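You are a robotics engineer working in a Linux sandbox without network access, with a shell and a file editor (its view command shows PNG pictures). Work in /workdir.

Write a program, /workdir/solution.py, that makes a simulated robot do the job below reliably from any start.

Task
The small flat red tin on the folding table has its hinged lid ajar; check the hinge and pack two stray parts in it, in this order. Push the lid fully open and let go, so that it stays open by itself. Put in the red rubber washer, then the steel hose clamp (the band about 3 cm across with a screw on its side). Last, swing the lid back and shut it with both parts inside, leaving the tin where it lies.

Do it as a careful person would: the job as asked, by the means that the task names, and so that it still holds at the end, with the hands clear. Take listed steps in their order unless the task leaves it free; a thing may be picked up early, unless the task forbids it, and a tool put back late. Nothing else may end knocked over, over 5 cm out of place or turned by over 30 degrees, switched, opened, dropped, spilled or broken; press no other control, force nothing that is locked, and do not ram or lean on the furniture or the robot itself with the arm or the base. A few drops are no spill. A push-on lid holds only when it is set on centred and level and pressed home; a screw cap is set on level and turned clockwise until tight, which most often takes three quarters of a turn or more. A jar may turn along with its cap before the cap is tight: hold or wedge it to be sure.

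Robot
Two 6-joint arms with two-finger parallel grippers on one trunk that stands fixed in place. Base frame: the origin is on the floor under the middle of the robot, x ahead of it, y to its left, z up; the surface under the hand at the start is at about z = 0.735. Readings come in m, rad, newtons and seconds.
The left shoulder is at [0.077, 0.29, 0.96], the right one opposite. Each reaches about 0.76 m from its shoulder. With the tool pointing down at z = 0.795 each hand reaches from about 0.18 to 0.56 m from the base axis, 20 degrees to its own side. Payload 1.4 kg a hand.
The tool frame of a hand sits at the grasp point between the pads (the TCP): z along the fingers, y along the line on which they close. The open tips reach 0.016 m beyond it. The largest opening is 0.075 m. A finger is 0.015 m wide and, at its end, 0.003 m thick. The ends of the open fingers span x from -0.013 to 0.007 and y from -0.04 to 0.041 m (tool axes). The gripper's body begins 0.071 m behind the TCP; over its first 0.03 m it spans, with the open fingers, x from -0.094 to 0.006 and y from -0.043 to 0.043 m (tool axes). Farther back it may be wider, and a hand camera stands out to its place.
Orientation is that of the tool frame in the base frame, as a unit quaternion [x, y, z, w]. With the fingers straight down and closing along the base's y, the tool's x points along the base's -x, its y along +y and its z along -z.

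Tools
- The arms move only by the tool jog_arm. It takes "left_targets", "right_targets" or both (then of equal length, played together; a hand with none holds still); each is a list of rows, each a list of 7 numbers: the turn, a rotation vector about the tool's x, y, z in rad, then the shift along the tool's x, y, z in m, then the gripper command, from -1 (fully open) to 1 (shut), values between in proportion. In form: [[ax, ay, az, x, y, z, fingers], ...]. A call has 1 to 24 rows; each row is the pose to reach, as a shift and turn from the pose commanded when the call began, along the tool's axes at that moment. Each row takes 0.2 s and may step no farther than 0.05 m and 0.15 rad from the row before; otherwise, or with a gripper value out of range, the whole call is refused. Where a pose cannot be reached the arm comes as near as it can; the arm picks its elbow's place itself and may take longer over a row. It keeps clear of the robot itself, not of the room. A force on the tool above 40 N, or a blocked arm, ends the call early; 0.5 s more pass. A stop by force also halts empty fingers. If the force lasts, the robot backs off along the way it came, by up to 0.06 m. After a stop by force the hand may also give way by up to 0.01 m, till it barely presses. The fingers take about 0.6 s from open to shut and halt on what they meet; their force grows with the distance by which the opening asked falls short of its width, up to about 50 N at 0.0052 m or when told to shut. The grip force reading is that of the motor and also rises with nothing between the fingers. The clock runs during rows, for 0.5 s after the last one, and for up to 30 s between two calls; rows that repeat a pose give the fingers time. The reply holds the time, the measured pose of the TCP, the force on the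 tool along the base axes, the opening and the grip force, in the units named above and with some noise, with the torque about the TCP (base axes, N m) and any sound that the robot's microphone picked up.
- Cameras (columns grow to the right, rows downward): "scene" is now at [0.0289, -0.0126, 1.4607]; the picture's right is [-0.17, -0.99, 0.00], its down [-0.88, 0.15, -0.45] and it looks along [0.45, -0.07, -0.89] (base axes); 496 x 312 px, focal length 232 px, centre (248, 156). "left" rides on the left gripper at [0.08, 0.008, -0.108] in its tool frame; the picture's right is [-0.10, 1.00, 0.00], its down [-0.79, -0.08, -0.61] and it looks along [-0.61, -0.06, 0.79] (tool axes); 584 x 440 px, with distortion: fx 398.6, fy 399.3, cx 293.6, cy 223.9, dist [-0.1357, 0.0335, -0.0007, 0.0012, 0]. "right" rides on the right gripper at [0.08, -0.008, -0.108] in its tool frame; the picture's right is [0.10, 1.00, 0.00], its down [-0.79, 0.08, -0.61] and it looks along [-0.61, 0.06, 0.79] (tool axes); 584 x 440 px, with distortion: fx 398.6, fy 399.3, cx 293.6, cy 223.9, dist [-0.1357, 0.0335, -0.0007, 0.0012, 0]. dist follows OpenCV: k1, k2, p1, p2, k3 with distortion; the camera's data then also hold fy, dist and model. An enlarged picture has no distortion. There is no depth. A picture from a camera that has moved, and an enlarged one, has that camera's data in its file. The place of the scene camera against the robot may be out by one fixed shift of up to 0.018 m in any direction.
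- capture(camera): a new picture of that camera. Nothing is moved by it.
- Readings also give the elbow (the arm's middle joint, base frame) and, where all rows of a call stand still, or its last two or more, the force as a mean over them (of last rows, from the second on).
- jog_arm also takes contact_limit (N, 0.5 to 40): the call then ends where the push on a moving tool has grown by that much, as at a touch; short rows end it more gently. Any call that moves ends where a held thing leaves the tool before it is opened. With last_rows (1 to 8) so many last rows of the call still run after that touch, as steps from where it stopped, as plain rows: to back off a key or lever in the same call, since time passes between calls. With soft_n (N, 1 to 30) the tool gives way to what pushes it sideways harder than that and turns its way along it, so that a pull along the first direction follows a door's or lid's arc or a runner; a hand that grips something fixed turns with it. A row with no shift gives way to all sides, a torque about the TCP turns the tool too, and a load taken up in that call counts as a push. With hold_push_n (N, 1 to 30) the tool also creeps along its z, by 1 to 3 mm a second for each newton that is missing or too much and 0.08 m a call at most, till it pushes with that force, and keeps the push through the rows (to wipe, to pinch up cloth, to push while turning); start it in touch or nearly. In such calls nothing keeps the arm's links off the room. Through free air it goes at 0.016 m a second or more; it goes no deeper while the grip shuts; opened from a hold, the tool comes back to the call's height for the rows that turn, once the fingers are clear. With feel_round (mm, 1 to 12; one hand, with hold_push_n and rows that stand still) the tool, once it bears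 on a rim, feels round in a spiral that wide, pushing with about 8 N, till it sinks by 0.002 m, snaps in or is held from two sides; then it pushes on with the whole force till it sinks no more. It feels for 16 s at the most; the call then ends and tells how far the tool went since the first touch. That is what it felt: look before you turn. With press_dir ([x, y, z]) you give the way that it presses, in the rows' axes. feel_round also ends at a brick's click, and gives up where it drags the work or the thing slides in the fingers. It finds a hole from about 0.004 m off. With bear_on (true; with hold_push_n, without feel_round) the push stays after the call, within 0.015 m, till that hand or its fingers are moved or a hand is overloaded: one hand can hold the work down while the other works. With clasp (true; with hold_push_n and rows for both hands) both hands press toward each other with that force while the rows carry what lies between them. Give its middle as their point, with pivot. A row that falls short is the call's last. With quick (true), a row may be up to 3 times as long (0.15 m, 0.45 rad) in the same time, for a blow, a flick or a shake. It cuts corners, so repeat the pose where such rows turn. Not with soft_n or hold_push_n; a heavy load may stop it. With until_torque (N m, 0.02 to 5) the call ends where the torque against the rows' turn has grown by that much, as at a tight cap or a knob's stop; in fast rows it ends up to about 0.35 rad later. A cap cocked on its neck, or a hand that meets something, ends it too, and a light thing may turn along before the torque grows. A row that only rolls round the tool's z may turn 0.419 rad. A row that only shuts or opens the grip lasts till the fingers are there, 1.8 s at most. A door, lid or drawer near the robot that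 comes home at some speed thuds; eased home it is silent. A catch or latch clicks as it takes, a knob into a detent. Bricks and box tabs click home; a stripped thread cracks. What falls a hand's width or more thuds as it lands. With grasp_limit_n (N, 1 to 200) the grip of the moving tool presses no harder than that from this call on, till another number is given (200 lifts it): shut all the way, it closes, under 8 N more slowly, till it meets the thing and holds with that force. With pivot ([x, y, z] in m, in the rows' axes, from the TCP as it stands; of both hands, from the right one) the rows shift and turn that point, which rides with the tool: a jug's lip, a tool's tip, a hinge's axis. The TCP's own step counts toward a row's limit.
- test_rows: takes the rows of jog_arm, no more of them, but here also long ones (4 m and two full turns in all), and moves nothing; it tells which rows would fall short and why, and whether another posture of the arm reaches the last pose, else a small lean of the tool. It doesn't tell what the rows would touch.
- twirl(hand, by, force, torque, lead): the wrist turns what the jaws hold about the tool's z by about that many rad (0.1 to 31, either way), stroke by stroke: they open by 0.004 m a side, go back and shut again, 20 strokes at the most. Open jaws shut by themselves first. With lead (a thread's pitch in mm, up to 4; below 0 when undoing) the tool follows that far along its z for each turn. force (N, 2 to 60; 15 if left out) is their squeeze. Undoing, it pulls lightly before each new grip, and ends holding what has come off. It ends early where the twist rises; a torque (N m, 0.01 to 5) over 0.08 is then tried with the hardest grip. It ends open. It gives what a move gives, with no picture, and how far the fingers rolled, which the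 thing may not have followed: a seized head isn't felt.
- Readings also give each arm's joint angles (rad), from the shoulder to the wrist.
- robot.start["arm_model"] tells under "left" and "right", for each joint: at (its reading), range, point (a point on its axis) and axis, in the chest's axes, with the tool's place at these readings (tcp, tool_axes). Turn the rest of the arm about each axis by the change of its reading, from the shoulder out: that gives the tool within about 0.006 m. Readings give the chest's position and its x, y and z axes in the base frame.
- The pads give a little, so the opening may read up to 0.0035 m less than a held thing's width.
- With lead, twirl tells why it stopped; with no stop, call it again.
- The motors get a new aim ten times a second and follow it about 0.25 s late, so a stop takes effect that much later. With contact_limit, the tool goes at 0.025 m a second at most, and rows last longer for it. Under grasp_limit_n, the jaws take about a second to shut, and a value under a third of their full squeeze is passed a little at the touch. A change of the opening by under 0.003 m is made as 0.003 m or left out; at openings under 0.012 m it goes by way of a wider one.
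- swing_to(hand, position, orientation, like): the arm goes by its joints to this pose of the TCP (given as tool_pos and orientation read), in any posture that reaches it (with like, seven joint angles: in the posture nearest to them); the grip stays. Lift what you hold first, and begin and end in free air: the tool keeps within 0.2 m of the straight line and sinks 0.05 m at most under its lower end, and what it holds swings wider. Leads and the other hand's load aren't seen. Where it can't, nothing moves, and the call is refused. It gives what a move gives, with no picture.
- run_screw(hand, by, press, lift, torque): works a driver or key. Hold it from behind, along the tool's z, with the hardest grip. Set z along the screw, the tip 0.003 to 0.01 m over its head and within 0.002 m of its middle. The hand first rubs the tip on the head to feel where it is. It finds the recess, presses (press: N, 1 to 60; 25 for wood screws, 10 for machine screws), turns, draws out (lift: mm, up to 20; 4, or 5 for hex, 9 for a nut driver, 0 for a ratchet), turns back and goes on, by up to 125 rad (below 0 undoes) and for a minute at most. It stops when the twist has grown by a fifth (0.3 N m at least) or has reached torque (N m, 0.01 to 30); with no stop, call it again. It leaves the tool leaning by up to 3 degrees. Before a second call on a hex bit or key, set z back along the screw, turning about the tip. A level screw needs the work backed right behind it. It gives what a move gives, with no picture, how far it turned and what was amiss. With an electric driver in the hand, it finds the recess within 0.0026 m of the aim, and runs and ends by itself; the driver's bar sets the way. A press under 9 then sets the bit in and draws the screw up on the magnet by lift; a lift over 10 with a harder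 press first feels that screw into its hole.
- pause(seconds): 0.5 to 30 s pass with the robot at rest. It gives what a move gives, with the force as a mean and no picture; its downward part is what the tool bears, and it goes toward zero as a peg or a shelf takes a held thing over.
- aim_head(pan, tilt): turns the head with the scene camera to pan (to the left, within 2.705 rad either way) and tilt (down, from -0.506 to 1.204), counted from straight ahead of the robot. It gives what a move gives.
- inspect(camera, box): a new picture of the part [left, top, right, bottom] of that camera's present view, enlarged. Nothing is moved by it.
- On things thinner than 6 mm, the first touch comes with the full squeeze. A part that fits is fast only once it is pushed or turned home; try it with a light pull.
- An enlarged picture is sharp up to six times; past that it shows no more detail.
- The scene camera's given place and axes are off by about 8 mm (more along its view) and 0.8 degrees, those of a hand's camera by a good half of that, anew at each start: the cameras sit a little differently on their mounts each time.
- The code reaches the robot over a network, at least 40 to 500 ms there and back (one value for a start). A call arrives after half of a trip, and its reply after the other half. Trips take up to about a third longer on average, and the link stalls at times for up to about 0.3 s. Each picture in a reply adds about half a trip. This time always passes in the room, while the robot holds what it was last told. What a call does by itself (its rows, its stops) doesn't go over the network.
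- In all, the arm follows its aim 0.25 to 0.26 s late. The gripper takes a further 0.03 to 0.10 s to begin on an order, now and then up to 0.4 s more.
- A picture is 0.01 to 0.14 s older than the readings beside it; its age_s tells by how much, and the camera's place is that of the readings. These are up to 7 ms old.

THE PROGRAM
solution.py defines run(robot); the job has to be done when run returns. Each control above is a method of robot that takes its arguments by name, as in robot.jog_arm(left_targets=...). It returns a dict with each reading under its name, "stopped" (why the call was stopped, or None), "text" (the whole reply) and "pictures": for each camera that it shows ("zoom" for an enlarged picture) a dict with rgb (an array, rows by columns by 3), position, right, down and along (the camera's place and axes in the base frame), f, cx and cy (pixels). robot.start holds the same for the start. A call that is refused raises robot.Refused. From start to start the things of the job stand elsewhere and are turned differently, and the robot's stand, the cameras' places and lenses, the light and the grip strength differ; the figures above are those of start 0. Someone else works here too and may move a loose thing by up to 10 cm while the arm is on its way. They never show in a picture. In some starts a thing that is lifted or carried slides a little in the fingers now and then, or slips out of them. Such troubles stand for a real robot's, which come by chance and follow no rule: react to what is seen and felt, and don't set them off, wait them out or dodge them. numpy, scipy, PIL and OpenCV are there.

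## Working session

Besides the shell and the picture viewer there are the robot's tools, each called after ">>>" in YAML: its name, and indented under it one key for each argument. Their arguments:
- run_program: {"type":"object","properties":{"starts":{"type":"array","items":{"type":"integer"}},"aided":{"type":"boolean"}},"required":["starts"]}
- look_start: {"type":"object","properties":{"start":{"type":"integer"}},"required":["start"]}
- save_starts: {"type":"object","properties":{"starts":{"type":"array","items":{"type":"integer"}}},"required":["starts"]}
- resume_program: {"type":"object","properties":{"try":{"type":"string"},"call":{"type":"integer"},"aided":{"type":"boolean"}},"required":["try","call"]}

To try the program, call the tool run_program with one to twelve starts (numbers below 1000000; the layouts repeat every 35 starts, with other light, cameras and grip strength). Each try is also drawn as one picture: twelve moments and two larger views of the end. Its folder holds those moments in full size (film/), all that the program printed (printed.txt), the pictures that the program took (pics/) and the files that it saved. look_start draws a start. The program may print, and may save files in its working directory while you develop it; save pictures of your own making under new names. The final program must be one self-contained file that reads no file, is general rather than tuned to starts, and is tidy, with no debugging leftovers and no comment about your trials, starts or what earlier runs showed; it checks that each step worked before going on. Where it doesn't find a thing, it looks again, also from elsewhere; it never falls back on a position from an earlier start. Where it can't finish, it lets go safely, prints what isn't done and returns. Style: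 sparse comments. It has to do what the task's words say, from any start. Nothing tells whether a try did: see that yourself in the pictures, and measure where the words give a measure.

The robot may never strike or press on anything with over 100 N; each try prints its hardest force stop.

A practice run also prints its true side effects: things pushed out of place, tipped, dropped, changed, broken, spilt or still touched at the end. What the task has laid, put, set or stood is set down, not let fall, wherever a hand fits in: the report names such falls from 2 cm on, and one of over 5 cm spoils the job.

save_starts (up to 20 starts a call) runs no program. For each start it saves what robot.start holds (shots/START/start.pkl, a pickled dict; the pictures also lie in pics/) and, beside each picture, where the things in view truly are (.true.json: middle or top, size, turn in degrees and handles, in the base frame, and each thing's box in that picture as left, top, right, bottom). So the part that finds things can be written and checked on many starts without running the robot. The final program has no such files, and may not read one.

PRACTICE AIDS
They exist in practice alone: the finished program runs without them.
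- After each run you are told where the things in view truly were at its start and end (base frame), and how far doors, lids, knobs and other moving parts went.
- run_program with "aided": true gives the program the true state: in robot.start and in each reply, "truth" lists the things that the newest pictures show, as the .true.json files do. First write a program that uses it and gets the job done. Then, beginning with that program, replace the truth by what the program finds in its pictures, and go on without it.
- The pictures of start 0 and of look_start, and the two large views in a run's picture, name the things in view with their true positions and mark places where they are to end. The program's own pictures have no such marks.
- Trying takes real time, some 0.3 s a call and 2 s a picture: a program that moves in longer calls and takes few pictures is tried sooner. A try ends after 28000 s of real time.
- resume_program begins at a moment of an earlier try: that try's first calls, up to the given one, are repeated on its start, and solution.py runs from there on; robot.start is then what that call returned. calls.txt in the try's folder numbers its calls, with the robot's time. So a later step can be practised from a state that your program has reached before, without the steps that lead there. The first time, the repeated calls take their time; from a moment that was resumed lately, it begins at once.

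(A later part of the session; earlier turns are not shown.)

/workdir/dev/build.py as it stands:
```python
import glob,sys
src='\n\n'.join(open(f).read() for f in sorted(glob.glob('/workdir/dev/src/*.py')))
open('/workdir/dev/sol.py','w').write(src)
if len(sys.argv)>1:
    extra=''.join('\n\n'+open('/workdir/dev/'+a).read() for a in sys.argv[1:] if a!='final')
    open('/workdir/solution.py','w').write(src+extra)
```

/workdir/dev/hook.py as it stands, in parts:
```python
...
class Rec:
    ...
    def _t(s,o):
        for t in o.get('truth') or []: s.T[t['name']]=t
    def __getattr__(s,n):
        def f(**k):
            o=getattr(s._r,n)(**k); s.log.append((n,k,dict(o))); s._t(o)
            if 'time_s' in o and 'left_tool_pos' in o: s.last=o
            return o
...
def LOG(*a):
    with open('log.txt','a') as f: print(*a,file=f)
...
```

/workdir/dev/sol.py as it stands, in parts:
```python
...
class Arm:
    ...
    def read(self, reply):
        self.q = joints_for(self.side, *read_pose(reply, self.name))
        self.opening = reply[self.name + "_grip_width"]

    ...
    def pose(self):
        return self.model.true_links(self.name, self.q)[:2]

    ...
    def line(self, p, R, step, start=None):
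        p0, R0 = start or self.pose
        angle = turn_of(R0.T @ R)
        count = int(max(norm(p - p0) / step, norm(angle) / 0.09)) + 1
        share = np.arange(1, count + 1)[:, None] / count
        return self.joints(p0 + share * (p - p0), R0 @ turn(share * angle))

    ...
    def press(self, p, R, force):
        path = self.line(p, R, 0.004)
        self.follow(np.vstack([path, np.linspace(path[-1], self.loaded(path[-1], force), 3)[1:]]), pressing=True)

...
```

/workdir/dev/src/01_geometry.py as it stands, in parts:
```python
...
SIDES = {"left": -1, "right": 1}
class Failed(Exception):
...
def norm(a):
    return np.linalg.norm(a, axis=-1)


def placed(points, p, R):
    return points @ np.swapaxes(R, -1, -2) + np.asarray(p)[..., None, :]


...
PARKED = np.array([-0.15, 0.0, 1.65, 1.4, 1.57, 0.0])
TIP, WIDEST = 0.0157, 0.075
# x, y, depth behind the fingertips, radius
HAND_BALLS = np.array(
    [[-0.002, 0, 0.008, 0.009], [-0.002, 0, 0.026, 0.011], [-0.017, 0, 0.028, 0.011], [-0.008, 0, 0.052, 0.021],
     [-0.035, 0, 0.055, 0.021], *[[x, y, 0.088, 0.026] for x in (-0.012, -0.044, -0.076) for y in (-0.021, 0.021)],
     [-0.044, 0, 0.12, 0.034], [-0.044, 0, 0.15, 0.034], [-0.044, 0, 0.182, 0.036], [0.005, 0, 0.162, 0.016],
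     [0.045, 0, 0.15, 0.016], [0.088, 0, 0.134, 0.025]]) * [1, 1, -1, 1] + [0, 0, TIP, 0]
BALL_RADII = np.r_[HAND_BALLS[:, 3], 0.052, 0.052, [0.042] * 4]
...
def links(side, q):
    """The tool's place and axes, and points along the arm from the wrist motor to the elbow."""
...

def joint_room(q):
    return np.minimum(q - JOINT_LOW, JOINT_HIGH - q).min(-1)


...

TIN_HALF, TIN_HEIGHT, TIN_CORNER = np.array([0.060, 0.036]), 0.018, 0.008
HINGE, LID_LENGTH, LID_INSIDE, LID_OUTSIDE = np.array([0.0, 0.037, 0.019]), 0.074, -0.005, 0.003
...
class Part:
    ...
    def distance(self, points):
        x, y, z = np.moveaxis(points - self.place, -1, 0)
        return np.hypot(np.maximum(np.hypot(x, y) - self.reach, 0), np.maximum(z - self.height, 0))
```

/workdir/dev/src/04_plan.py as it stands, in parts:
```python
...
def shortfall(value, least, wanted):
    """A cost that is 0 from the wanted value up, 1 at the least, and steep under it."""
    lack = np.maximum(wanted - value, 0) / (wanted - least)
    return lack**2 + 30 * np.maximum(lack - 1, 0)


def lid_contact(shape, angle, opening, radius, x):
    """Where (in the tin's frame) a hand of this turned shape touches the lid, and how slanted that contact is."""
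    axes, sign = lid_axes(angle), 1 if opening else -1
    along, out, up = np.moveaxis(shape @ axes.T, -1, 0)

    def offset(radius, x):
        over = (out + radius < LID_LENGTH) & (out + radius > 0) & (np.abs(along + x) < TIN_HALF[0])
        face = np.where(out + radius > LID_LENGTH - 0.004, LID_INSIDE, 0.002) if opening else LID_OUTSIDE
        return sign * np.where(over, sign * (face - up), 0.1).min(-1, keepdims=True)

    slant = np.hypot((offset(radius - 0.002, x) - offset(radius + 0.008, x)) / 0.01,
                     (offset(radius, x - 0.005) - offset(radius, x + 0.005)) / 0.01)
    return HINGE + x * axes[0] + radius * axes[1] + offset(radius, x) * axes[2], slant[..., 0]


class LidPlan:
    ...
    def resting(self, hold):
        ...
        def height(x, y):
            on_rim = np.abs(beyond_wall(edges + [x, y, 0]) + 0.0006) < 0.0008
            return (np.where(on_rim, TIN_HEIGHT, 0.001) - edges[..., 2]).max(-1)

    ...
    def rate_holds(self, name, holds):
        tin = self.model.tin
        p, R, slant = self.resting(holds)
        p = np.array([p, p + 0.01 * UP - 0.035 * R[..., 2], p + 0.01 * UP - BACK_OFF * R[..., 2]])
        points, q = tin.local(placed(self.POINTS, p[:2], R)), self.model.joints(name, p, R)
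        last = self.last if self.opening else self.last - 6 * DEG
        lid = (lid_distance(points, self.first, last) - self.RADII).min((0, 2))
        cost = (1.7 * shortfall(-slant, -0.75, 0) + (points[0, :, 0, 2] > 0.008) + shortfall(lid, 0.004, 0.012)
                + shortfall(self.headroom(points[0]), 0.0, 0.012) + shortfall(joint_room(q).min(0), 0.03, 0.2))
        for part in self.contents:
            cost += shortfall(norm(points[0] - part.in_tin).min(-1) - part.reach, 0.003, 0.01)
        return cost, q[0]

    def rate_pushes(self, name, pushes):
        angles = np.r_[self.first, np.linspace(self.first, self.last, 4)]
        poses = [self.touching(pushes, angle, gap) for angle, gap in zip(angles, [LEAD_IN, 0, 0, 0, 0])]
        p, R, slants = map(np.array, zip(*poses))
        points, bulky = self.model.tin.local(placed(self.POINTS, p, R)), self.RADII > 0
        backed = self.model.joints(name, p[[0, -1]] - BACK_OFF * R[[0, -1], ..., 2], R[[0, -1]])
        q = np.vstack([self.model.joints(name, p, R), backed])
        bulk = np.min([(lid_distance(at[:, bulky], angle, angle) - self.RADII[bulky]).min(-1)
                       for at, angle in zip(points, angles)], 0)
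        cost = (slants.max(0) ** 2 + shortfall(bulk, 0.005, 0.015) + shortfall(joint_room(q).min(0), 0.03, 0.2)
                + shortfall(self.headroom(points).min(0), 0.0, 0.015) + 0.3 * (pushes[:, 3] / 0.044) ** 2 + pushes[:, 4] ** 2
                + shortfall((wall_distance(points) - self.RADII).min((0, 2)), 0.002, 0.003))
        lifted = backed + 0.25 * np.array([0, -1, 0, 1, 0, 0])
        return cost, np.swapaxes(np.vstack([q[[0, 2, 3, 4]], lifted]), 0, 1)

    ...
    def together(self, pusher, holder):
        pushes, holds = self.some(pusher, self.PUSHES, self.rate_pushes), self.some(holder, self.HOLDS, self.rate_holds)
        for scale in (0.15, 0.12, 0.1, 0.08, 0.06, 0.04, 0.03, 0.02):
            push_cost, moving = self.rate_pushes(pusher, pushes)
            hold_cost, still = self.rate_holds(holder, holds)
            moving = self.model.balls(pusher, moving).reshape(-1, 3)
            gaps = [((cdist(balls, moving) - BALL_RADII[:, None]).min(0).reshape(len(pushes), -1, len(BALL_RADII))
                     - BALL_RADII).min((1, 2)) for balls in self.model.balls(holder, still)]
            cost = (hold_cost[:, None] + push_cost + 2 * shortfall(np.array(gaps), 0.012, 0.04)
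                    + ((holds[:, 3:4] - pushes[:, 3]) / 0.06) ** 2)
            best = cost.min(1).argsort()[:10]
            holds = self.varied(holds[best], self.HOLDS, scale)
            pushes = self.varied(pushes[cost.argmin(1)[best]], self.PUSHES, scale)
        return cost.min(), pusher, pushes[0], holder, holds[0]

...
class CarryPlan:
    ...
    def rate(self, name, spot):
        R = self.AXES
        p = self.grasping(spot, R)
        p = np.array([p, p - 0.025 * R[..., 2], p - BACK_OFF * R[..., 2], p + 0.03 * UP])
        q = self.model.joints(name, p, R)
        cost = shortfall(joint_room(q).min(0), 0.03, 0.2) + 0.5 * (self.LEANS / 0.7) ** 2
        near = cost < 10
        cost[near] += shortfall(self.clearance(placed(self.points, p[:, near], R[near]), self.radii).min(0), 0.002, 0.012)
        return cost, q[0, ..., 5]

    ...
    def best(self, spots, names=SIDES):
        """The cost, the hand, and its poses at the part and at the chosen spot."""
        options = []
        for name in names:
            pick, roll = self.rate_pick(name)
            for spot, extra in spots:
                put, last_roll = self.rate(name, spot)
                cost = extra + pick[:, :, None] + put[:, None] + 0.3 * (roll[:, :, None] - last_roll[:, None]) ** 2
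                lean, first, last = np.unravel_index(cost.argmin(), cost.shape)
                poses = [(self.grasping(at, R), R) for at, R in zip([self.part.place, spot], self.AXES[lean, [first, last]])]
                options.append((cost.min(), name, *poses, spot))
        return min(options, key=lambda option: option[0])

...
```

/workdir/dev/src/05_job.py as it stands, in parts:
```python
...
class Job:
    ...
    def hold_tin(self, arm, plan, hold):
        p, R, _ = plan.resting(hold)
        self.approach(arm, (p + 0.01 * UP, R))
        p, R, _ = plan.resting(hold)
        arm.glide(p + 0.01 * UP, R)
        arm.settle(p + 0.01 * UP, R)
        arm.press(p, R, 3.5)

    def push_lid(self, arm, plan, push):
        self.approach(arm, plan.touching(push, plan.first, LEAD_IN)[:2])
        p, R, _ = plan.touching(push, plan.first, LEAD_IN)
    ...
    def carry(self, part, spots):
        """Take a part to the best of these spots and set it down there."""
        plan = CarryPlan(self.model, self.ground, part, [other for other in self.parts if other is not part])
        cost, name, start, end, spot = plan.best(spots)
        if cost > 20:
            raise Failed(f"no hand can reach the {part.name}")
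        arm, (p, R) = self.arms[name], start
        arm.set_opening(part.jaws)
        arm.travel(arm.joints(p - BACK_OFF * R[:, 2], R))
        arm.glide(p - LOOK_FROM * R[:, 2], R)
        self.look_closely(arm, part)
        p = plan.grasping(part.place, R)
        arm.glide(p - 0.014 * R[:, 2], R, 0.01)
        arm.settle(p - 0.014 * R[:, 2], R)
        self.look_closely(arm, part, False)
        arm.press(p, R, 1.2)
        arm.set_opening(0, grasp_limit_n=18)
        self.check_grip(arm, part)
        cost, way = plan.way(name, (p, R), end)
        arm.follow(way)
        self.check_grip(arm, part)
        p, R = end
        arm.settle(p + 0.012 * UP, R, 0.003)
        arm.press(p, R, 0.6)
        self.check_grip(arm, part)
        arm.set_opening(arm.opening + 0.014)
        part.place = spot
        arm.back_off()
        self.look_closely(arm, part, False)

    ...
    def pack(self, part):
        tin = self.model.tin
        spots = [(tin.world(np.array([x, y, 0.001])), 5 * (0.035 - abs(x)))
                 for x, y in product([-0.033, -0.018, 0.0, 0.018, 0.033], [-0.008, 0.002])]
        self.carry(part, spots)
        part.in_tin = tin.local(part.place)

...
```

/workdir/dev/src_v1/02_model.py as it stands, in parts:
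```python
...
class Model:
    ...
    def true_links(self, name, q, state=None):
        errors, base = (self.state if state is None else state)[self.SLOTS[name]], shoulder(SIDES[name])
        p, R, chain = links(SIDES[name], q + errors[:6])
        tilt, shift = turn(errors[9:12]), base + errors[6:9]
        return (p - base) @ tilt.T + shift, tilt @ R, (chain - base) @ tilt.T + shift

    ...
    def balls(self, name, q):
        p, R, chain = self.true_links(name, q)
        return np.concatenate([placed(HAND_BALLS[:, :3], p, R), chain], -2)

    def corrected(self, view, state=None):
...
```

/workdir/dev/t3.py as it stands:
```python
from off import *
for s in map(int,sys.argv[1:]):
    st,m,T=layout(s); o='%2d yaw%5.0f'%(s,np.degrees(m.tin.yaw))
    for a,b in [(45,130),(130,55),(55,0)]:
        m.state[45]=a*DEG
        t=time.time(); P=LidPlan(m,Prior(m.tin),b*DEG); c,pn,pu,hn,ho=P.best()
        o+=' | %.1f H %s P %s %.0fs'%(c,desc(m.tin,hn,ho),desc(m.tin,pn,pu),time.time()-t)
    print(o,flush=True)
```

```bash
cd /workdir; python - <<'E'
p='dev/src/01_geometry.py'; s=open(p).read()
s=s.replace('''def joint_room(q):''','''def arm_balls(p, R, chain):
    return np.concatenate([placed(HAND_BALLS[:, :3], p, R), chain], -2)


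def joint_room(q):''')
s=s.replace('''TIP, WIDEST = 0.0157, 0.075
''','''DECK_EDGE = np.array([0.14, 0.893])
TIP, WIDEST = 0.0157, 0.075
''')
s=s.replace("TIN_HALF, TIN_HEIGHT, TIN_CORNER = np.array([0.060, 0.036]), 0.018, 0.008","TIN_HALF, TIN_HEIGHT, TIN_FLOOR, TIN_CORNER = np.array([0.060, 0.036]), 0.018, 0.004, 0.008")
open(p,'w').write(s)
p='dev/src/02_model.py'; s=open(p).read()
s=s.replace('''        p, R, chain = self.true_links(name, q)
        return np.concatenate([placed(HAND_BALLS[:, :3], p, R), chain], -2)
''','''        return arm_balls(*self.true_links(name, q))
''')
open(p,'w').write(s)
p='dev/src/04_plan.py'; s=open(p).read()
s=s.replace('''def lid_contact(''','''def awkwardness(name, q):
    """The cost of a run of postures for coming near a joint's end or the robot's own deck, and for a strong lean."""
    p, R, chain = links(SIDES[name], q)
    deck = norm(np.maximum(arm_balls(p, R, chain)[..., ::2] - DECK_EDGE, 0)) - BALL_RADII
    return (shortfall(joint_room(q).min(0), 0.03, 0.2) + shortfall(deck.min((0, -1)), 0.035, 0.05)
            + shortfall(-R[..., 2, 2].max(0), 0.53, 0.77))


def lid_contact(''')
s=s.replace("shortfall(joint_room(q).min(0), 0.03, 0.2))\n        for part","awkwardness(name, q))\n        for part")
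s=s.replace("shortfall(bulk, 0.005, 0.015) + shortfall(joint_room(q).min(0), 0.03, 0.2)","shortfall(bulk, 0.005, 0.015) + awkwardness(name, q)")
s=s.replace("cost = shortfall(joint_room(q).min(0), 0.03, 0.2) + 0.5","cost = awkwardness(name, q) + 0.5")
s=s.replace("TIN_HEIGHT, 0.001) - edges","TIN_HEIGHT, TIN_FLOOR) - edges").replace("(points[0, :, 0, 2] > 0.008)","(points[0, :, 0, 2] > 0.011)")
s=s.replace("moving = self.model.balls(pusher, moving).reshape(-1, 3)","moving = arm_balls(*links(SIDES[pusher], moving)).reshape(-1, 3)")
s=s.replace("for balls in self.model.balls(holder, still)]","for balls in arm_balls(*links(SIDES[holder], still))]")
s=s.replace("shortfall(np.array(gaps), 0.012, 0.04)","shortfall(np.array(gaps), 0.016, 0.045)")
s=s.replace('''            for spot, extra in spots:
                put, last_roll = self.rate(name, spot)
''','''            for spot, extra in spots:
                put, last_roll = self.rate(name, spot)
                put += sum(shortfall(other.distance(spot) - self.part.reach, 0.002, 0.012) for other in self.others)
''')
open(p,'w').write(s)
p='dev/src/05_job.py'; s=open(p).read()
s=s.replace("np.array([x, y, 0.001])), 5 * (0.035 - abs(x)))","np.array([x, y, TIN_FLOOR])), 10 * abs(abs(x) - 0.024))").replace("[-0.033, -0.018, 0.0, 0.018, 0.033]","[-0.034, -0.024, -0.01, 0.01, 0.024, 0.034]")
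s=s.replace('''        arm.press(p, R, 3.5)
''','''        arm.press(p, R, 3.5)
        if norm(arm.pose[0] - p) > 0.007:
            raise Failed("the hand did not come to rest on the tin")
''')
s=s.replace("arm.press(p, R, 1.2)","arm.press(p, R, 1.6)")
open(p,'w').write(s)
E
python dev/build.py hook.py x_aided.py; grep '^   fit' runs/014_start2/log.txt | tail -22; cd dev; export OMP_NUM_THREADS=1; (python t3.py 0 4 7 17 28 18 > o1.txt &  python t3.py 2 13 1 10 31 6 > o2.txt; wait); cat o1.txt o2.txt | sed 's/ [0-9]*s//g' | cut -c1-165
```

```text
   fit left [0.76] (0.4258 -0.1374 yaw -4.8 lid 45.8)
   fit left [0.8] (0.4257 -0.1380 yaw -4.9 lid 45.8)
   fit left [0.83] (0.4266 -0.1351 yaw -5.6 lid 45.7)
   fit left [0.93] (0.4267 -0.1346 yaw -5.5 lid 45.6)
   fit right [0.74] (0.4233 -0.1341 yaw -5.5 lid 45.5)
   fit right [0.65] (0.4243 -0.1328 yaw -5.5 lid 45.4)
   fit right [0.77] (0.4248 -0.1325 yaw -5.5 lid 45.4)
   fit right [0.67] (0.4252 -0.1318 yaw -5.5 lid 45.2)
   fit right [0.67] (0.4255 -0.1315 yaw -5.4 lid 45.1)
   fit scene [0.7, 0.7] (0.4268 -0.1309 yaw -5.3 lid 45.1)
   fit scene [0.69, 0.69] (0.4269 -0.1308 yaw -5.3 lid 45.1)
   fit left [0.91] (0.4264 -0.1312 yaw -4.9 lid 44.4)
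   fit right [0.6] (0.4261 -0.1301 yaw -5.6 lid 44.0)
   fit scene [0.0, 0.0] (0.4261 -0.1301 yaw -5.6 lid 44.0)
   fit scene [0.82, 0.3, 0.45, 0.45, 0.27, 0.83] (0.4218 -0.0991 yaw -22.2 lid 99.6)
   fit scene [0.93, 0.94] (0.4197 -0.0975 yaw -22.5 lid 99.3)
   fit scene [0.94, 0.94] (0.4191 -0.0973 yaw -22.5 lid 99.3)
   fit right [0.87, 0.87] (0.4199 -0.0971 yaw -22.3 lid 100.1)
   fit left [0.73, 0.73] (0.4197 -0.1007 yaw -22.6 lid 99.8)
   fit scene [0.95, 0.95] (0.4205 -0.0983 yaw -22.5 lid 53.4)
   fit left [0.76, 0.76] (0.4217 -0.0980 yaw -22.4 lid 53.6)
   fit scene [0.95, 0.94] (0.4215 -0.0979 yaw -22.5 lid 0.4)
 0 yaw   -4 | 3.4 H l [-59 -12] lean55@ 144 x@  51 P r [-15   0] lean46@ -81 x@-175 | 1.4 H r [-58 -18] lean36@-155 x@ -64 P l [-30   0] lean40@  75 x@ -90 | 0.0 H -
 4 yaw -135 | 1.9 H l [-47 -33] lean41@-157 x@ -66 P r [ -1 311] lean39@  -4 x@  35 | 0.2 H l [-37 -14] lean42@-116 x@ 166 P r [-26  22] lean41@  58 x@ -38 | 0.0 H -
 7 yaw -119 | 1.9 H l [-47 -33] lean40@-152 x@ -62 P r [  1 268] lean38@  -2 x@  42 | 0.1 H l [ -8 -17] lean43@-135 x@ 158 P r [0 1] lean40@  51 x@ -53 | 0.0 H - P r
17 yaw   10 | 4.7 H l [-59  -7] lean49@ 144 x@  59 P r [-15  17] lean28@ -78 x@ 157 | 1.5 H r [ 57 -29] lean20@-110 x@ 167 P l [29  0] lean41@ 113 x@-129 | 0.0 H - P
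28 yaw  -90 | 1.9 H l [-52 -31] lean41@-167 x@ -75 P r [ -5 145] lean39@ -37 x@  10 | 0.4 H l [-32 -20] lean40@-142 x@ 160 P r [-6 77] lean37@  11 x@ -93 | 0.0 H - P
18 yaw  -69 | 1.8 H l [-49 -32] lean41@-156 x@ -65 P r [-5 29] lean41@ -22 x@  24 | 0.3 H r [-18 -16] lean42@ -54 x@  19 P l [-27   0] lean43@ 164 x@ -85 | 0.0 H - P
 2 yaw   -5 | 2.6 H l [-59 -31] lean42@ 145 x@  60 P r [-10   0] lean29@ -56 x@-178 | 1.4 H r [-58 -19] lean33@-152 x@ -62 P l [-29  36] lean40@  66 x@-107 | 0.0 H -
13 yaw   14 | 4.2 H l [ 60 -34] lean51@  51 x@ 108 P r [12  0] lean37@-154 x@ 137 | 1.3 H r [ 34 -35] lean14@ -62 x@ 172 P l [14  0] lean41@  97 x@-138 | 0.0 H - P l
 1 yaw    6 | 4.4 H l [ 61 -27] lean53@  59 x@ 147 P r [ -5 127] lean38@-125 x@ 163 | 1.6 H r [ 57 -19] lean29@ -68 x@-167 P l [29  0] lean40@ 105 x@-117 | 0.0 H - P
10 yaw -142 | 1.9 H l [-54 -32] lean39@-157 x@ -67 P r [ -5 202] lean32@   5 x@  60 | 0.5 H l [-38 -12] lean44@-108 x@ 174 P r [-37  62] lean39@  74 x@ -26 | 0.0 H -
31 yaw  138 | 2.5 H r [ 57 -31] lean44@  30 x@ 121 P l [ 8 37] lean25@ -79 x@  62 | 0.3 H l [ 39 -17] lean42@ -48 x@  20 P r [28  1] lean41@ 102 x@-167 | 0.0 H - P r
 6 yaw    9 | 4.0 H l [-59 -14] lean39@ 144 x@  56 P r [-5 14] lean29@ -62 x@ 180 | 1.4 H r [ 58 -22] lean24@ -80 x@-179 P l [29  0] lean40@ 110 x@-134 | 0.0 H - P r
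```

>>> run_program:
  starts: [7,0,13,17,20]
  aided: true

```text
start 7: the program ran to its end; ended at 249 s after 145 calls; force stops 0; side effects: none; picture: runs/017_start7/film.png
truly, at the start (base frame, m): red tin lid middle [0.359, -0.032, 0.781], turned to 44.7 degrees (shut 0.0, open 130.0); new washer middle [0.458, 0.085, 0.738], turned 49.0 degrees; hose clamp tin middle [0.349, -0.026, 0.744], turned -120.0 degrees; hose clamp middle [0.463, 0.131, 0.739], turned -36.0 degrees; rubber eraser block middle [0.415, -0.166, 0.747], turned -10.0 degrees; rubber stopper middle [0.413, -0.199, 0.746], turned 0.0 degrees; square key middle [0.436, -0.184, 0.742], turned -101.0 degrees; steel coupler middle [0.452, -0.202, 0.744], turned 0.0 degrees; dark nut middle [0.448, -0.183, 0.741], turned 0.0 degrees; brass slug middle [0.464, -0.185, 0.741], turned 0.0 degrees; carpenter pencil middle [0.479, -0.175, 0.741], turned -18.0 degrees; flux brush middle [0.477, -0.145, 0.741], turned 3.0 degrees; rubber washer middle [0.48, -0.2, 0.74], turned 0.0 degrees; large socket middle [0.499, -0.201, 0.748], turned 0.0 degrees; green cap middle [0.424, -0.319, 0.744], turned 0.0 degrees; pocket screwdriver middle [0.483, -0.307, 0.744], turned -4.0 degrees
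truly, at the end (base frame, m): red tin lid middle [0.354, -0.022, 0.755], turned to -0.0 degrees (shut 0.0, open 130.0); new washer middle [0.357, 0.002, 0.742], turned 65.0 degrees; hose clamp tin middle [0.354, -0.022, 0.744], turned -118.0 degrees; hose clamp middle [0.344, -0.044, 0.743], turned -36.0 degrees; left tool box latch middle [0.357, -0.485, 0.924], turned to 84.0 degrees (shut 0.0, open 100.0); parts dish middle [0.472, -0.465, 0.83], turned 1.0 degrees; green cap middle [0.424, -0.319, 0.744], turned 0.0 degrees; pocket screwdriver middle [0.483, -0.307, 0.744], turned -4.0 degrees; bagged brass nuts middle [0.478, -0.522, 0.825], turned 1.0 degrees; rubber stopper middle [0.413, -0.199, 0.746], turned 0.0 degrees; rubber eraser block middle [0.415, -0.166, 0.747], turned -10.0 degrees; steel coupler middle [0.452, -0.202, 0.744], turned 0.0 degrees; steel ferrule middle [0.495, -0.296, 0.742], turned 0.0 degrees; steel spacer middle [0.497, -0.325, 0.741], turned 0.0 degrees; square key middle [0.436, -0.184, 0.742], turned -101.0 degrees; dark nut middle [0.448, -0.183, 0.741], turned 0.0 degrees
truly, parts that move: red tin lid turns from 0 (shut) to 130 (open) degrees: 44.7 at the start, -0 to 130 on the way, -0 at the end; left tool box latch turns from 0 (shut) to 100 (open) degrees: 84 at the start, 84 to 84 on the way, 84 at the end; large roller wheel turns from 0 (shut) to 360 (open) degrees: 0.7 at the start, 0.7 to 0.7 on the way, 0.7 at the end
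done (0.3540 -0.0220 yaw -117.3 lid -0.0) n [-23  -8   7] t0 h [24  1  8] t0 (0.3533 -0.0198 yaw -116.9 lid 0.8) 248.7

start 0: the program ran to its end; ended at 362 s after 169 calls; force stops 0; side effects: none; picture: runs/017_start0/film.png
truly, at the start (base frame, m): red tin lid middle [0.51, -0.001, 0.781], turned to 44.7 degrees (shut 0.0, open 130.0); new washer middle [0.517, 0.119, 0.738], turned -90.0 degrees; hose clamp tin middle [0.509, -0.013, 0.744], turned -4.0 degrees; hose clamp middle [0.456, 0.061, 0.739], turned 143.0 degrees; rubber stopper middle [0.463, -0.149, 0.746], turned 0.0 degrees; rubber eraser block middle [0.465, -0.116, 0.747], turned -10.0 degrees; square key middle [0.486, -0.134, 0.742], turned -101.0 degrees; steel coupler middle [0.502, -0.152, 0.744], turned 0.0 degrees; dark nut middle [0.498, -0.133, 0.741], turned 0.0 degrees; green cap middle [0.474, -0.269, 0.744], turned 0.0 degrees; brass slug middle [0.514, -0.135, 0.741], turned 0.0 degrees; rubber washer middle [0.53, -0.15, 0.74], turned 0.0 degrees; carpenter pencil middle [0.529, -0.125, 0.741], turned -18.0 degrees; pocket screwdriver middle [0.533, -0.257, 0.744], turned -4.0 degrees; flux brush middle [0.527, -0.095, 0.741], turned 3.0 degrees; large socket middle [0.549, -0.151, 0.748], turned 0.0 degrees
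truly, at the end (base frame, m): red tin lid middle [0.509, -0.018, 0.755], turned to -0.0 degrees (shut 0.0, open 130.0); new washer middle [0.483, -0.027, 0.742], turned -106.0 degrees; hose clamp tin middle [0.509, -0.018, 0.744], turned 0.0 degrees; hose clamp middle [0.53, -0.013, 0.743], turned 123.0 degrees; left tool box latch middle [0.407, -0.435, 0.924], turned to 84.0 degrees (shut 0.0, open 100.0); parts dish middle [0.522, -0.415, 0.83], turned 1.0 degrees; bagged brass nuts middle [0.528, -0.472, 0.825], turned 1.0 degrees; green cap middle [0.474, -0.269, 0.744], turned 0.0 degrees; pocket screwdriver middle [0.533, -0.257, 0.744], turned -4.0 degrees; fittings box middle [0.52, -0.5, 0.775], turned 0.0 degrees; rubber stopper middle [0.463, -0.149, 0.746], turned 0.0 degrees; steel spacer middle [0.547, -0.275, 0.741], turned 0.0 degrees; steel ferrule middle [0.545, -0.246, 0.742], turned 0.0 degrees; rubber eraser block middle [0.465, -0.116, 0.747], turned -10.0 degrees; steel coupler middle [0.502, -0.152, 0.744], turned 0.0 degrees; putty tub lid middle [0.638, -0.421, 0.841], turned 0.0 degrees
truly, parts that move: red tin lid turns from 0 (shut) to 130 (open) degrees: 44.7 at the start, -0 to 130 on the way, -0 at the end; left tool box latch turns from 0 (shut) to 100 (open) degrees: 84 at the start, 84 to 84 on the way, 84 at the end; large roller wheel turns from 0 (shut) to 360 (open) degrees: 0.7 at the start, 0.7 to 0.7 on the way, 0.7 at the end
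done (0.5090 -0.0180 yaw 0.0 lid -0.0) n [-26  -9   7] t0 h [21  5  8] t0 (0.5064 -0.0123 yaw 0.1 lid -0.3) 361.0

start 13: the program ran to its end; ended at 97 s after 51 calls; force stops 0; side effects: clamp tin is still touched; picture: runs/017_start13/film.png
truly, at the start (base frame, m): red tin lid middle [0.366, -0.024, 0.781], turned to 44.7 degrees (shut 0.0, open 130.0); new washer middle [0.311, 0.155, 0.738], turned 109.0 degrees; hose clamp tin middle [0.369, -0.035, 0.744], turned 15.0 degrees; hose clamp middle [0.374, 0.194, 0.739], turned -71.0 degrees; flapper chain middle [0.465, 0.088, 0.738], turned -90.0 degrees; toilet flapper middle [0.538, 0.09, 0.754], turned -23.0 degrees; bagged supply tube middle [0.545, 0.259, 0.745], turned -2.0 degrees; large roller wheel middle [0.553, 0.044, 0.747], turned to 0.7 degrees (shut 0.0, open 360.0); rubber eraser block middle [0.365, -0.166, 0.747], turned -10.0 degrees; rubber stopper middle [0.363, -0.199, 0.746], turned 0.0 degrees; square key middle [0.386, -0.184, 0.742], turned -101.0 degrees; dark nut middle [0.398, -0.183, 0.741], turned 0.0 degrees; steel coupler middle [0.402, -0.202, 0.744], turned 0.0 degrees; brass slug middle [0.414, -0.185, 0.741], turned 0.0 degrees; flux brush middle [0.427, -0.145, 0.741], turned 3.0 degrees; carpenter pencil middle [0.429, -0.175, 0.741], turned -18.0 degrees
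truly, at the end (base frame, m): red tin lid middle [0.365, -0.025, 0.781], turned to 44.3 degrees (shut 0.0, open 130.0); hose clamp tin middle [0.368, -0.036, 0.744], turned 14.0 degrees; flux brush middle [0.427, -0.145, 0.741], turned 3.0 degrees; midget wrench pouch middle [0.555, -0.075, 0.738], turned -1.0 degrees; yellow pencil middle [0.512, -0.141, 0.744], turned -177.0 degrees; carpenter pencil middle [0.429, -0.175, 0.741], turned -18.0 degrees; flapper chain middle [0.465, 0.088, 0.738], turned -90.0 degrees; large roller wheel middle [0.553, 0.044, 0.747], turned to 0.7 degrees (shut 0.0, open 360.0); rubber eraser block middle [0.365, -0.166, 0.747], turned -10.0 degrees; brass slug middle [0.414, -0.185, 0.741], turned 0.0 degrees; dark nut middle [0.398, -0.183, 0.741], turned 0.0 degrees; square key middle [0.386, -0.184, 0.742], turned -101.0 degrees; amber screwdriver middle [0.499, -0.153, 0.751], turned -179.0 degrees; large socket middle [0.449, -0.201, 0.748], turned 0.0 degrees; rubber washer middle [0.43, -0.2, 0.74], turned 0.0 degrees; toilet flapper middle [0.538, 0.09, 0.754], turned -23.0 degrees
truly, parts that move: red tin lid turns from 0 (shut) to 130 (open) degrees: 44.7 at the start, 44.3 to 44.7 on the way, 44.3 at the end; large roller wheel turns from 0 (shut) to 360 (open) degrees: 0.7 at the start, 0.7 to 0.7 on the way, 0.7 at the end; left tool box latch turns from 0 (shut) to 100 (open) degrees: 84 at the start, 84 to 84 on the way, 84 at the end
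Traceback (most recent call last):
  File "solution.py", line 1111, in run
    J.swing_lid(FULLY_OPEN); J.check_tin(); LOG('opened',state(r)); tiles('open tile')
    ~~~~~~~~~~~^^^^^^^^^^^^
  File "solution.py", line 971, in swing_lid
    self.push_lid(self.arms[pusher], plan, push)
    ~~~~~~~~~~~~~^^^^^^^^^^^^^^^^^^^^^^^^^^^^^^^
  File "solution.py", line 952, in push_lid
    arm.settle(p, R)
    ~~~~~~~~~~^^^^^^
  File "solution.py", line 574, in settle
    raise Failed(f"the {self.name} hand did not get to its place")
<run_path>.Failed: the right hand did not get to its place

start 17: the program ran to its end; ended at 282 s after 150 calls; force stops 0; side effects: none; picture: runs/017_start17/film.png
truly, at the start (base frame, m): red tin lid middle [0.462, -0.03, 0.781], turned to 44.7 degrees (shut 0.0, open 130.0); new washer middle [0.521, 0.185, 0.738], turned -32.0 degrees; hose clamp tin middle [0.464, -0.042, 0.744], turned 10.0 degrees; hose clamp middle [0.452, 0.067, 0.739], turned -104.0 degrees; rubber eraser block middle [0.465, -0.166, 0.747], turned -10.0 degrees; rubber stopper middle [0.463, -0.199, 0.746], turned 0.0 degrees; square key middle [0.486, -0.184, 0.742], turned -101.0 degrees; dark nut middle [0.498, -0.183, 0.741], turned 0.0 degrees; steel coupler middle [0.502, -0.202, 0.744], turned 0.0 degrees; brass slug middle [0.514, -0.185, 0.741], turned 0.0 degrees; flux brush middle [0.527, -0.145, 0.741], turned 3.0 degrees; carpenter pencil middle [0.529, -0.175, 0.741], turned -18.0 degrees; rubber washer middle [0.53, -0.2, 0.74], turned 0.0 degrees; large socket middle [0.549, -0.201, 0.748], turned 0.0 degrees; green cap middle [0.474, -0.319, 0.744], turned 0.0 degrees; pocket screwdriver middle [0.533, -0.307, 0.744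], turned -4.0 degrees
truly, at the end (base frame, m): red tin lid middle [0.46, -0.043, 0.755], turned to -0.0 degrees (shut 0.0, open 130.0); hose clamp tin middle [0.46, -0.043, 0.744], turned 10.0 degrees; left tool box latch middle [0.407, -0.484, 0.924], turned to 84.0 degrees (shut 0.0, open 100.0); parts dish middle [0.522, -0.465, 0.83], turned 1.0 degrees; green cap middle [0.474, -0.319, 0.744], turned 0.0 degrees; rubber stopper middle [0.463, -0.199, 0.746], turned 0.0 degrees; pocket screwdriver middle [0.533, -0.307, 0.744], turned -4.0 degrees; bagged brass nuts middle [0.528, -0.522, 0.825], turned 1.0 degrees; rubber eraser block middle [0.465, -0.166, 0.747], turned -10.0 degrees; steel coupler middle [0.502, -0.202, 0.744], turned 0.0 degrees; square key middle [0.486, -0.184, 0.742], turned -101.0 degrees; steel ferrule middle [0.545, -0.296, 0.742], turned 0.0 degrees; steel spacer middle [0.547, -0.325, 0.741], turned 0.0 degrees; dark nut middle [0.498, -0.183, 0.741], turned 0.0 degrees; brass slug middle [0.514, -0.185, 0.741], turned 0.0 degrees; rubber washer middle [0.53, -0.2, 0.74], turned 0.0 degrees
truly, parts that move: red tin lid turns from 0 (shut) to 130 (open) degrees: 44.7 at the start, -0 to 130 on the way, -0 at the end; left tool box latch turns from 0 (shut) to 100 (open) degrees: 84 at the start, 84 to 84 on the way, 84 at the end; large roller wheel turns from 0 (shut) to 360 (open) degrees: 0.7 at the start, 0.7 to 0.7 on the way, 0.7 at the end
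done (0.4600 -0.0430 yaw 9.8 lid -0.0) n [-25   1   7] t0 h [25 -7  8] t0 (0.4538 -0.0443 yaw 9.9 lid -0.1) 281.7

start 20: the program ran to its end; ended at 259 s after 141 calls; force stops 0; side effects: none; picture: runs/017_start20/film.png
truly, at the start (base frame, m): red tin lid middle [0.375, -0.05, 0.781], turned to 44.7 degrees (shut 0.0, open 130.0); new washer middle [0.378, 0.034, 0.738], turned 119.0 degrees; hose clamp tin middle [0.376, -0.038, 0.744], turned 177.0 degrees; rubber eraser block middle [0.365, -0.166, 0.747], turned -10.0 degrees; rubber stopper middle [0.363, -0.199, 0.746], turned 0.0 degrees; square key middle [0.386, -0.184, 0.742], turned -101.0 degrees; dark nut middle [0.398, -0.183, 0.741], turned 0.0 degrees; steel coupler middle [0.402, -0.202, 0.744], turned 0.0 degrees; brass slug middle [0.414, -0.185, 0.741], turned 0.0 degrees; flux brush middle [0.427, -0.145, 0.741], turned 3.0 degrees; carpenter pencil middle [0.429, -0.175, 0.741], turned -18.0 degrees; large socket middle [0.449, -0.201, 0.748], turned 0.0 degrees; rubber washer middle [0.43, -0.2, 0.74], turned 0.0 degrees; flapper chain middle [0.465, 0.088, 0.738], turned -90.0 degrees; yellow pencil middle [0.512, -0.141, 0.744], turned -177.0 degrees; pocket screwdriver middle [0.433, -0.307, 0.744], turned -4.0 degrees
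truly, at the end (base frame, m): red tin lid middle [0.379, -0.038, 0.755], turned to -0.0 degrees (shut 0.0, open 130.0); new washer middle [0.396, -0.044, 0.742], turned 102.0 degrees; hose clamp tin middle [0.379, -0.038, 0.744], turned 176.0 degrees; hose clamp middle [0.353, -0.038, 0.743], turned -127.0 degrees; left tool box latch middle [0.307, -0.485, 0.924], turned to 84.0 degrees (shut 0.0, open 100.0); screw packet middle [0.419, -0.454, 0.825], turned 4.0 degrees; parts dish middle [0.422, -0.465, 0.83], turned 1.0 degrees; cotter pin middle [0.439, -0.48, 0.822], turned 13.0 degrees; green cap middle [0.374, -0.319, 0.744], turned 0.0 degrees; bagged brass nuts middle [0.428, -0.522, 0.825], turned 1.0 degrees; pocket screwdriver middle [0.433, -0.307, 0.744], turned -4.0 degrees; rubber stopper middle [0.363, -0.199, 0.746], turned 0.0 degrees; steel spacer middle [0.447, -0.325, 0.741], turned 0.0 degrees; steel ferrule middle [0.445, -0.296, 0.742], turned 0.0 degrees; rivet sachet middle [0.537, -0.475, 0.845], turned -98.0 degrees; steel coupler middle [0.402, -0.202, 0.744], turned 0.0 degrees
truly, parts that move: red tin lid turns from 0 (shut) to 130 (open) degrees: 44.7 at the start, -0 to 130 on the way, -0 at the end; left tool box latch turns from 0 (shut) to 100 (open) degrees: 84 at the start, 84 to 84 on the way, 84 at the end; large roller wheel turns from 0 (shut) to 360 (open) degrees: 0.7 at the start, 0.7 to 0.7 on the way, 0.7 at the end
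done (0.3790 -0.0380 yaw 176.6 lid -0.0) n [-17   5   7] t0 h [26  2  8] t0 (0.3768 -0.0423 yaw 175.9 lid -0.4) 258.2
```

```bash
cd /workdir; python - <<'E'
p='dev/hook.py'; s=open(p).read()
s=s.replace("s.log.append((n,k,dict(o))); s._t(o)","s.log.append((n,k,{a:b for a,b in o.items() if a!='pictures'})); s._t(o)\n            for line in (o.get('text') or '').split('\\n'):\n                if 'short by' in line or 'sound' in line or 'heard' in line: LOG('  !! call',len(s.log)-1,line[:200])\n            if o.get('stopped'): LOG('  !! stopped',len(s.log)-1,o['stopped'])")
open(p,'w').write(s)
E
for s in 13 0 7; do echo == $s; grep -v '^   fit\|grip' runs/017_start$s/log.txt | cut -c1-150; done; for s in 17 20; do grep 'press\|lidplan' runs/017_start$s/log.txt | cut -c1-110; done; cat > dev/x_q.py <<'E'
def run(robot):
    r=robot
    print(r.start['text'][-700:-150]); print(r.start['left_joint angles'])
E
python dev/build.py x_q.py
```

```text
== 13
start (0.3690 -0.0350 yaw 14.5 lid 44.7) n [ -9 198   3] t0 h [ 62 221   4] t0
lidplan 44->130 c4.3 P r [15 35] lean38@-157 x@ 126 H l [ 60 -29] lean46@  48 x@  98
  press left 3.5 [ 0.1 -0.2 -0.3] (0.3680 -0.0360 yaw 13.9 lid 44.7) n [ -9 199   3] t0 h [ 61 222   4] t0
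== 0
start (0.5090 -0.0130 yaw -4.0 lid 44.7) n [ -1 132   3] t0 h [-58  70   4] t0
carry hose clamp c0.8 left z [ 0.22 -0.26 -0.94] y [0.77 0.64 0.  ] [0.77 0.64 0.  ] to [-90.  90.   0.]
  press left 1.6 [-1.4  0.5 -1.2] (0.5090 -0.0130 yaw -4.0 lid 44.7) n [ -1 132   3] t0 h [-58  70   4] t0
  way c0.5 n9
  press left 0.6 [-2.   0.6 -1.3] (0.5090 -0.0130 yaw -4.0 lid 44.7) n [ -1 132   3] t0 h [-91  88   5] t0
aside (0.5090 -0.0130 yaw -4.0 lid 44.7) n [ -1 132   3] t0 h [-91  88   4] t0
lidplan 44->130 c3.8 P r [-8  2] lean41@ -84 x@-178 H l [-59 -17] lean52@ 149 x@  54
  press left 3.5 [-2.3  2.8 -4.1] (0.5090 -0.0130 yaw -4.0 lid 44.7) n [ -1 132   3] t0 h [-91  88   4] t0
opened (0.5090 -0.0130 yaw -4.0 lid 130.0) n [ -1 132   3] t0 h [-91  88   4] t0
carry washer c0.6 left z [ 0.09 -0.49 -0.87] y [0.98 0.17 0.  ] [ 0.98 -0.17  0.  ] to [-24.  -8.   4.]
  press left 1.6 [-2.  -1.2 -1. ] (0.5090 -0.0130 yaw -4.0 lid 130.0) n [ -1 132   3] t0 h [-91  88   4] t0
  way c0.8 n35
  press left 0.6 [-0.4 -0.1 -0.4] (0.5090 -0.0130 yaw -4.0 lid 130.0) n [-25  -9   7] t0 h [-91  88   4] t0
packed (0.5080 -0.0120 yaw -4.6 lid 130.0) n [-26 -10   7] t0 h [-91  86   4] t0
carry hose clamp c0.8 left z [ 0.26 -0.22 -0.94] y [0.64 0.77 0.  ] [0.87 0.5  0.  ] to [24.  2.  4.]
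  press left 1.6 [-0.4  0.4 -1.3] (0.5080 -0.0120 yaw -4.6 lid 130.0) n [-26 -10   7] t0 h [-91  86   4] t0
  way c0.7 n26
  press left 0.6 [-1.4 -0.  -0.3] (0.5080 -0.0180 yaw 0.0 lid 130.0) n [-25  -8   7] t0 h [22  5  8] t0
packed (0.5080 -0.0180 yaw 0.0 lid 130.0) n [-25  -8   7] t0 h [21  5  8] t0
lidplan 129->55 c1.6 P l [-26   4] lean38@  68 x@ -92 H r [-58 -11] lean36@-153 x@ -62
  press right 3.5 [-1.8  1.5 -0.2] (0.5080 -0.0180 yaw 0.0 lid 130.0) n [-25  -8   7] t0 h [21  5  8] t0
half (0.5090 -0.0180 yaw 0.0 lid 55.3) n [-26  -9   7] t0 h [21  5  8] t0
lidplan 55->0 c0.0 P r [0 0] lean25@ -99 x@-107 H -
  press right 4.0 [-0.5 -0.  -0.4] (0.5090 -0.0180 yaw 0.0 lid -0.0) n [-26  -9   7] t0 h [21  5  8] t0
shut (0.5090 -0.0180 yaw 0.0 lid -0.0) n [-26  -9   7] t0 h [21  5  8] t0
== 7
start (0.3490 -0.0260 yaw -119.4 lid 44.7) n [-150   41    3] t0 h [-193   22    4] t0
lidplan 44->130 c2.1 P r [  0 219] lean36@  -7 x@  36 H l [-51 -32] lean39@-153 x@ -64
  press left 3.5 [ 2.6 -0.5  0.7] (0.3490 -0.0260 yaw -119.4 lid 44.7) n [-150   41    3] t0 h [-193   22    4] t0
opened (0.3510 -0.0260 yaw -116.8 lid 130.0) n [-147   45    3] t0 h [-191   29    4] t0
carry washer c0.2 left z [ 0.09 -0.15 -0.98] y [0.87 0.5  0.  ] [0.64 0.77 0.  ] to [-24.  -8.   4.]
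  press left 1.6 [-1.2  1.4  2.7] (0.3510 -0.0260 yaw -116.8 lid 130.0) n [-147   45    3] t0 h [-191   29    4] t0
  way c0.6 n17
  press left 0.6 [-0.1  1.7  1.5] (0.3510 -0.0260 yaw -116.8 lid 130.0) n [-24  -8   7] t1 h [-191   29    4] t0
packed (0.3540 -0.0220 yaw -117.3 lid 130.0) n [-23  -7   7] t0 h [-186   27    4] t0
carry hose clamp c0.4 left z [ 0.15 -0.09 -0.98] y [0.5  0.87 0.  ] [0.5  0.87 0.  ] to [24.  2.  4.]
  press left 1.6 [0.1 0.1 3.3] (0.3540 -0.0220 yaw -117.3 lid 130.0) n [-23  -7   7] t0 h [-186   27    4] t0
  way c0.6 n23
  press left 0.6 [-0.8  1.3  1.4] (0.3540 -0.0220 yaw -117.3 lid 130.0) n [-23  -7   7] t0 h [24  2  8] t0
packed (0.3540 -0.0220 yaw -117.3 lid 130.0) n [-23  -7   7] t0 h [24  2  8] t0
lidplan 131->55 c0.5 P r [11 54] lean39@  51 x@ -51 H l [  0 -17] lean46@-137 x@ 156
  press left 3.5 [1.2 2.7 0. ] (0.3540 -0.0220 yaw -117.3 lid 130.0) n [-23  -7   7] t0 h [24  2  8] t0
half (0.3540 -0.0220 yaw -117.3 lid 50.6) n [-23  -7   7] t0 h [24  2  8] t0
lidplan 50->0 c0.0 P r [0 0] lean16@  26 x@ -36 H -
  press right 4.0 [-0.9 -2.1 -0.7] (0.3540 -0.0220 yaw -117.3 lid -0.0) n [-23  -8   7] t0 h [24  1  8] t0
shut (0.3540 -0.0220 yaw -117.3 lid -0.0) n [-23  -8   7] t0 h [24  1  8] t0
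lidplan 45->130 c3.9 P r [-14  19] lean38@ -78 x@-175 H l [-62  -6] lean43@ 143 x@  28
  press left 3.5 [-2.1 -0.5 -1.8] (0.4640 -0.0420 yaw 10.4 lid 44.7) n [ 97 213   3] t0 h [  8 109   4] t0
  press left 1.6 [-1.6  0.2 -0.7] (0.4650 -0.0410 yaw 10.4 lid 130.0) n [ 96 212   3] t0 h [  7 109   4] t0
  press left 0.6 [-1.5  0.1  1. ] (0.4650 -0.0410 yaw 10.4 lid 130.0) n [-26   1   7] t0 h [  7 109   4] t0
  press left 1.6 [-1.6  1.9 -1.1] (0.4650 -0.0410 yaw 10.4 lid 130.0) n [-26   1   7] t0 h [  7 109   4] t0
  press left 0.6 [ 0.   2.4 -0.1] (0.4650 -0.0410 yaw 10.4 lid 130.0) n [-26   1   7] t0 h [24 -7  9] t0
lidplan 130->55 c1.7 P l [22 19] lean40@ 132 x@-127 H r [ 59 -16] lean32@ -96 x@ 173
  press right 3.5 [-0.3 -2.4 -0.2] (0.4600 -0.0430 yaw 9.8 lid 130.0) n [-24   1   7] t0 h [26 -8  8] t0
lidplan 55->0 c0.0 P r [0 0] lean12@-102 x@-160 H -
  press right 4.0 [-0.7  0.1 -0.5] (0.4600 -0.0430 yaw 9.8 lid -0.0) n [-25   1   7] t0 h [25 -7  8] t0
lidplan 45->130 c2.5 P l [-8 18] lean31@-117 x@  35 H r [ 45 -35] lean37@  -3 x@  93
  press right 3.5 [0.6 2.6 0.1] (0.3760 -0.0380 yaw 176.6 lid 44.7) n [  2 -72   3] t0 h [108 -49   4] t0
  press right 1.6 [-0.3  0.7  1.4] (0.3760 -0.0390 yaw 176.6 lid 130.0) n [  2 -73   3] t0 h [108 -50   4] t0
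  press right 0.6 [-1.1 -1.5  1.2] (0.3760 -0.0390 yaw 176.6 lid 130.0) n [-22   4   7] t2 h [108 -50   4] t0
  press right 1.6 [0.2 0.1 1.7] (0.3820 -0.0400 yaw 176.6 lid 130.0) n [-17   5   7] t0 h [114 -50   4] t0
  press right 0.6 [1.1 0.3 1.2] (0.3820 -0.0400 yaw 176.6 lid 130.0) n [-17   5   7] t0 h [27  2  9] t0
lidplan 130->55 c1.8 P r [ 1 45] lean39@  90 x@  -0 H l [ 21 -34] lean34@ -60 x@  28
  press left 3.5 [-1.9  0.1 -1.5] (0.3790 -0.0370 yaw 176.0 lid 130.0) n [-17   6   7] t0 h [26  3  8] t0
lidplan 54->0 c0.0 P r [0 0] lean14@  70 x@  31 H -
  press right 4.0 [ 2.2 -0.9  0.7] (0.3790 -0.0370 yaw 176.6 lid -0.0) n [-17   6   7] t0 h [26  3  8] t0
```

>>> resume_program:
  try: "017_start13"
  call: 49

```text
start 13: the program ran to its end; ended at 95 s after 0 calls; force stops 0; side effects: clamp tin is still touched; picture: runs/018_start13/film.png
truly, at the start (base frame, m): red tin lid middle [0.366, -0.024, 0.781], turned to 44.7 degrees (shut 0.0, open 130.0); new washer middle [0.311, 0.155, 0.738], turned 109.0 degrees; hose clamp tin middle [0.369, -0.035, 0.744], turned 15.0 degrees; hose clamp middle [0.374, 0.194, 0.739], turned -71.0 degrees; flapper chain middle [0.465, 0.088, 0.738], turned -90.0 degrees; toilet flapper middle [0.538, 0.09, 0.754], turned -23.0 degrees; bagged supply tube middle [0.545, 0.259, 0.745], turned -2.0 degrees; large roller wheel middle [0.553, 0.044, 0.747], turned to 0.7 degrees (shut 0.0, open 360.0); rubber eraser block middle [0.365, -0.166, 0.747], turned -10.0 degrees; rubber stopper middle [0.363, -0.199, 0.746], turned 0.0 degrees; square key middle [0.386, -0.184, 0.742], turned -101.0 degrees; dark nut middle [0.398, -0.183, 0.741], turned 0.0 degrees; steel coupler middle [0.402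, -0.202, 0.744], turned 0.0 degrees; brass slug middle [0.414, -0.185, 0.741], turned 0.0 degrees; flux brush middle [0.427, -0.145, 0.741], turned 3.0 degrees; carpenter pencil middle [0.429, -0.175, 0.741], turned -18.0 degrees
truly, at the end (base frame, m): red tin lid middle [0.365, -0.025, 0.781], turned to 44.3 degrees (shut 0.0, open 130.0); new washer middle [0.311, 0.155, 0.738], turned 109.0 degrees; hose clamp tin middle [0.368, -0.036, 0.744], turned 14.0 degrees; hose clamp middle [0.374, 0.194, 0.739], turned -71.0 degrees; flux brush middle [0.427, -0.145, 0.741], turned 3.0 degrees; midget wrench pouch middle [0.555, -0.075, 0.738], turned -1.0 degrees; yellow pencil middle [0.512, -0.141, 0.744], turned -177.0 degrees; carpenter pencil middle [0.429, -0.175, 0.741], turned -18.0 degrees; flapper chain middle [0.465, 0.088, 0.738], turned -90.0 degrees; large roller wheel middle [0.553, 0.044, 0.747], turned to 0.7 degrees (shut 0.0, open 360.0); rubber eraser block middle [0.365, -0.166, 0.747], turned -10.0 degrees; brass slug middle [0.414, -0.185, 0.741], turned 0.0 degrees; amber screwdriver middle [0.499, -0.153, 0.751], turned -179.0 degrees; large socket middle [0.449, -0.201, 0.748], turned 0.0 degrees; rubber washer middle [0.43, -0.2, 0.74], turned 0.0 degrees; toilet flapper middle [0.538, 0.09, 0.754], turned -23.0 degrees
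truly, parts that move: red tin lid turns from 0 (shut) to 130 (open) degrees: 44.7 at the start, 44.3 to 44.7 on the way, 44.3 at the end; large roller wheel turns from 0 (shut) to 360 (open) degrees: 0.7 at the start, 0.7 to 0.7 on the way, 0.7 at the end; left tool box latch turns from 0 (shut) to 100 (open) degrees: 84 at the start, 84 to 84 on the way, 84 at the end
2, 0.724, -0.833]
left_elbow: [0.29, 0.1619, 1.049]
right_tool_pos: [0.1218, -0.2094, 0.971]
right_orientation: [0.311, 0.881, 0.283, 0.215]
right_force: [-1.8, -0.3, 0.6]
right_torque: [0.0, 0.04, -0.08]
right_grip_width: 0.0
right_gripper_force: 45.4
right_joint angles: [0.291, -1.422, 0.0, 2.539, 1.318, 1.379, 1.04]
right_elbow: [-0.1709, -0.3689, 0.9991]
right hand out of reach, approached as far as the arm can: row 1 (row 1: the arm would meet the robot's body; short by 0.011 m and 0.0 rad)
right joints allow a turn about the tool's z of: 
[0.541, 1.227, 0.0, 0.859, 0.942, 0.724, -0.833]
```

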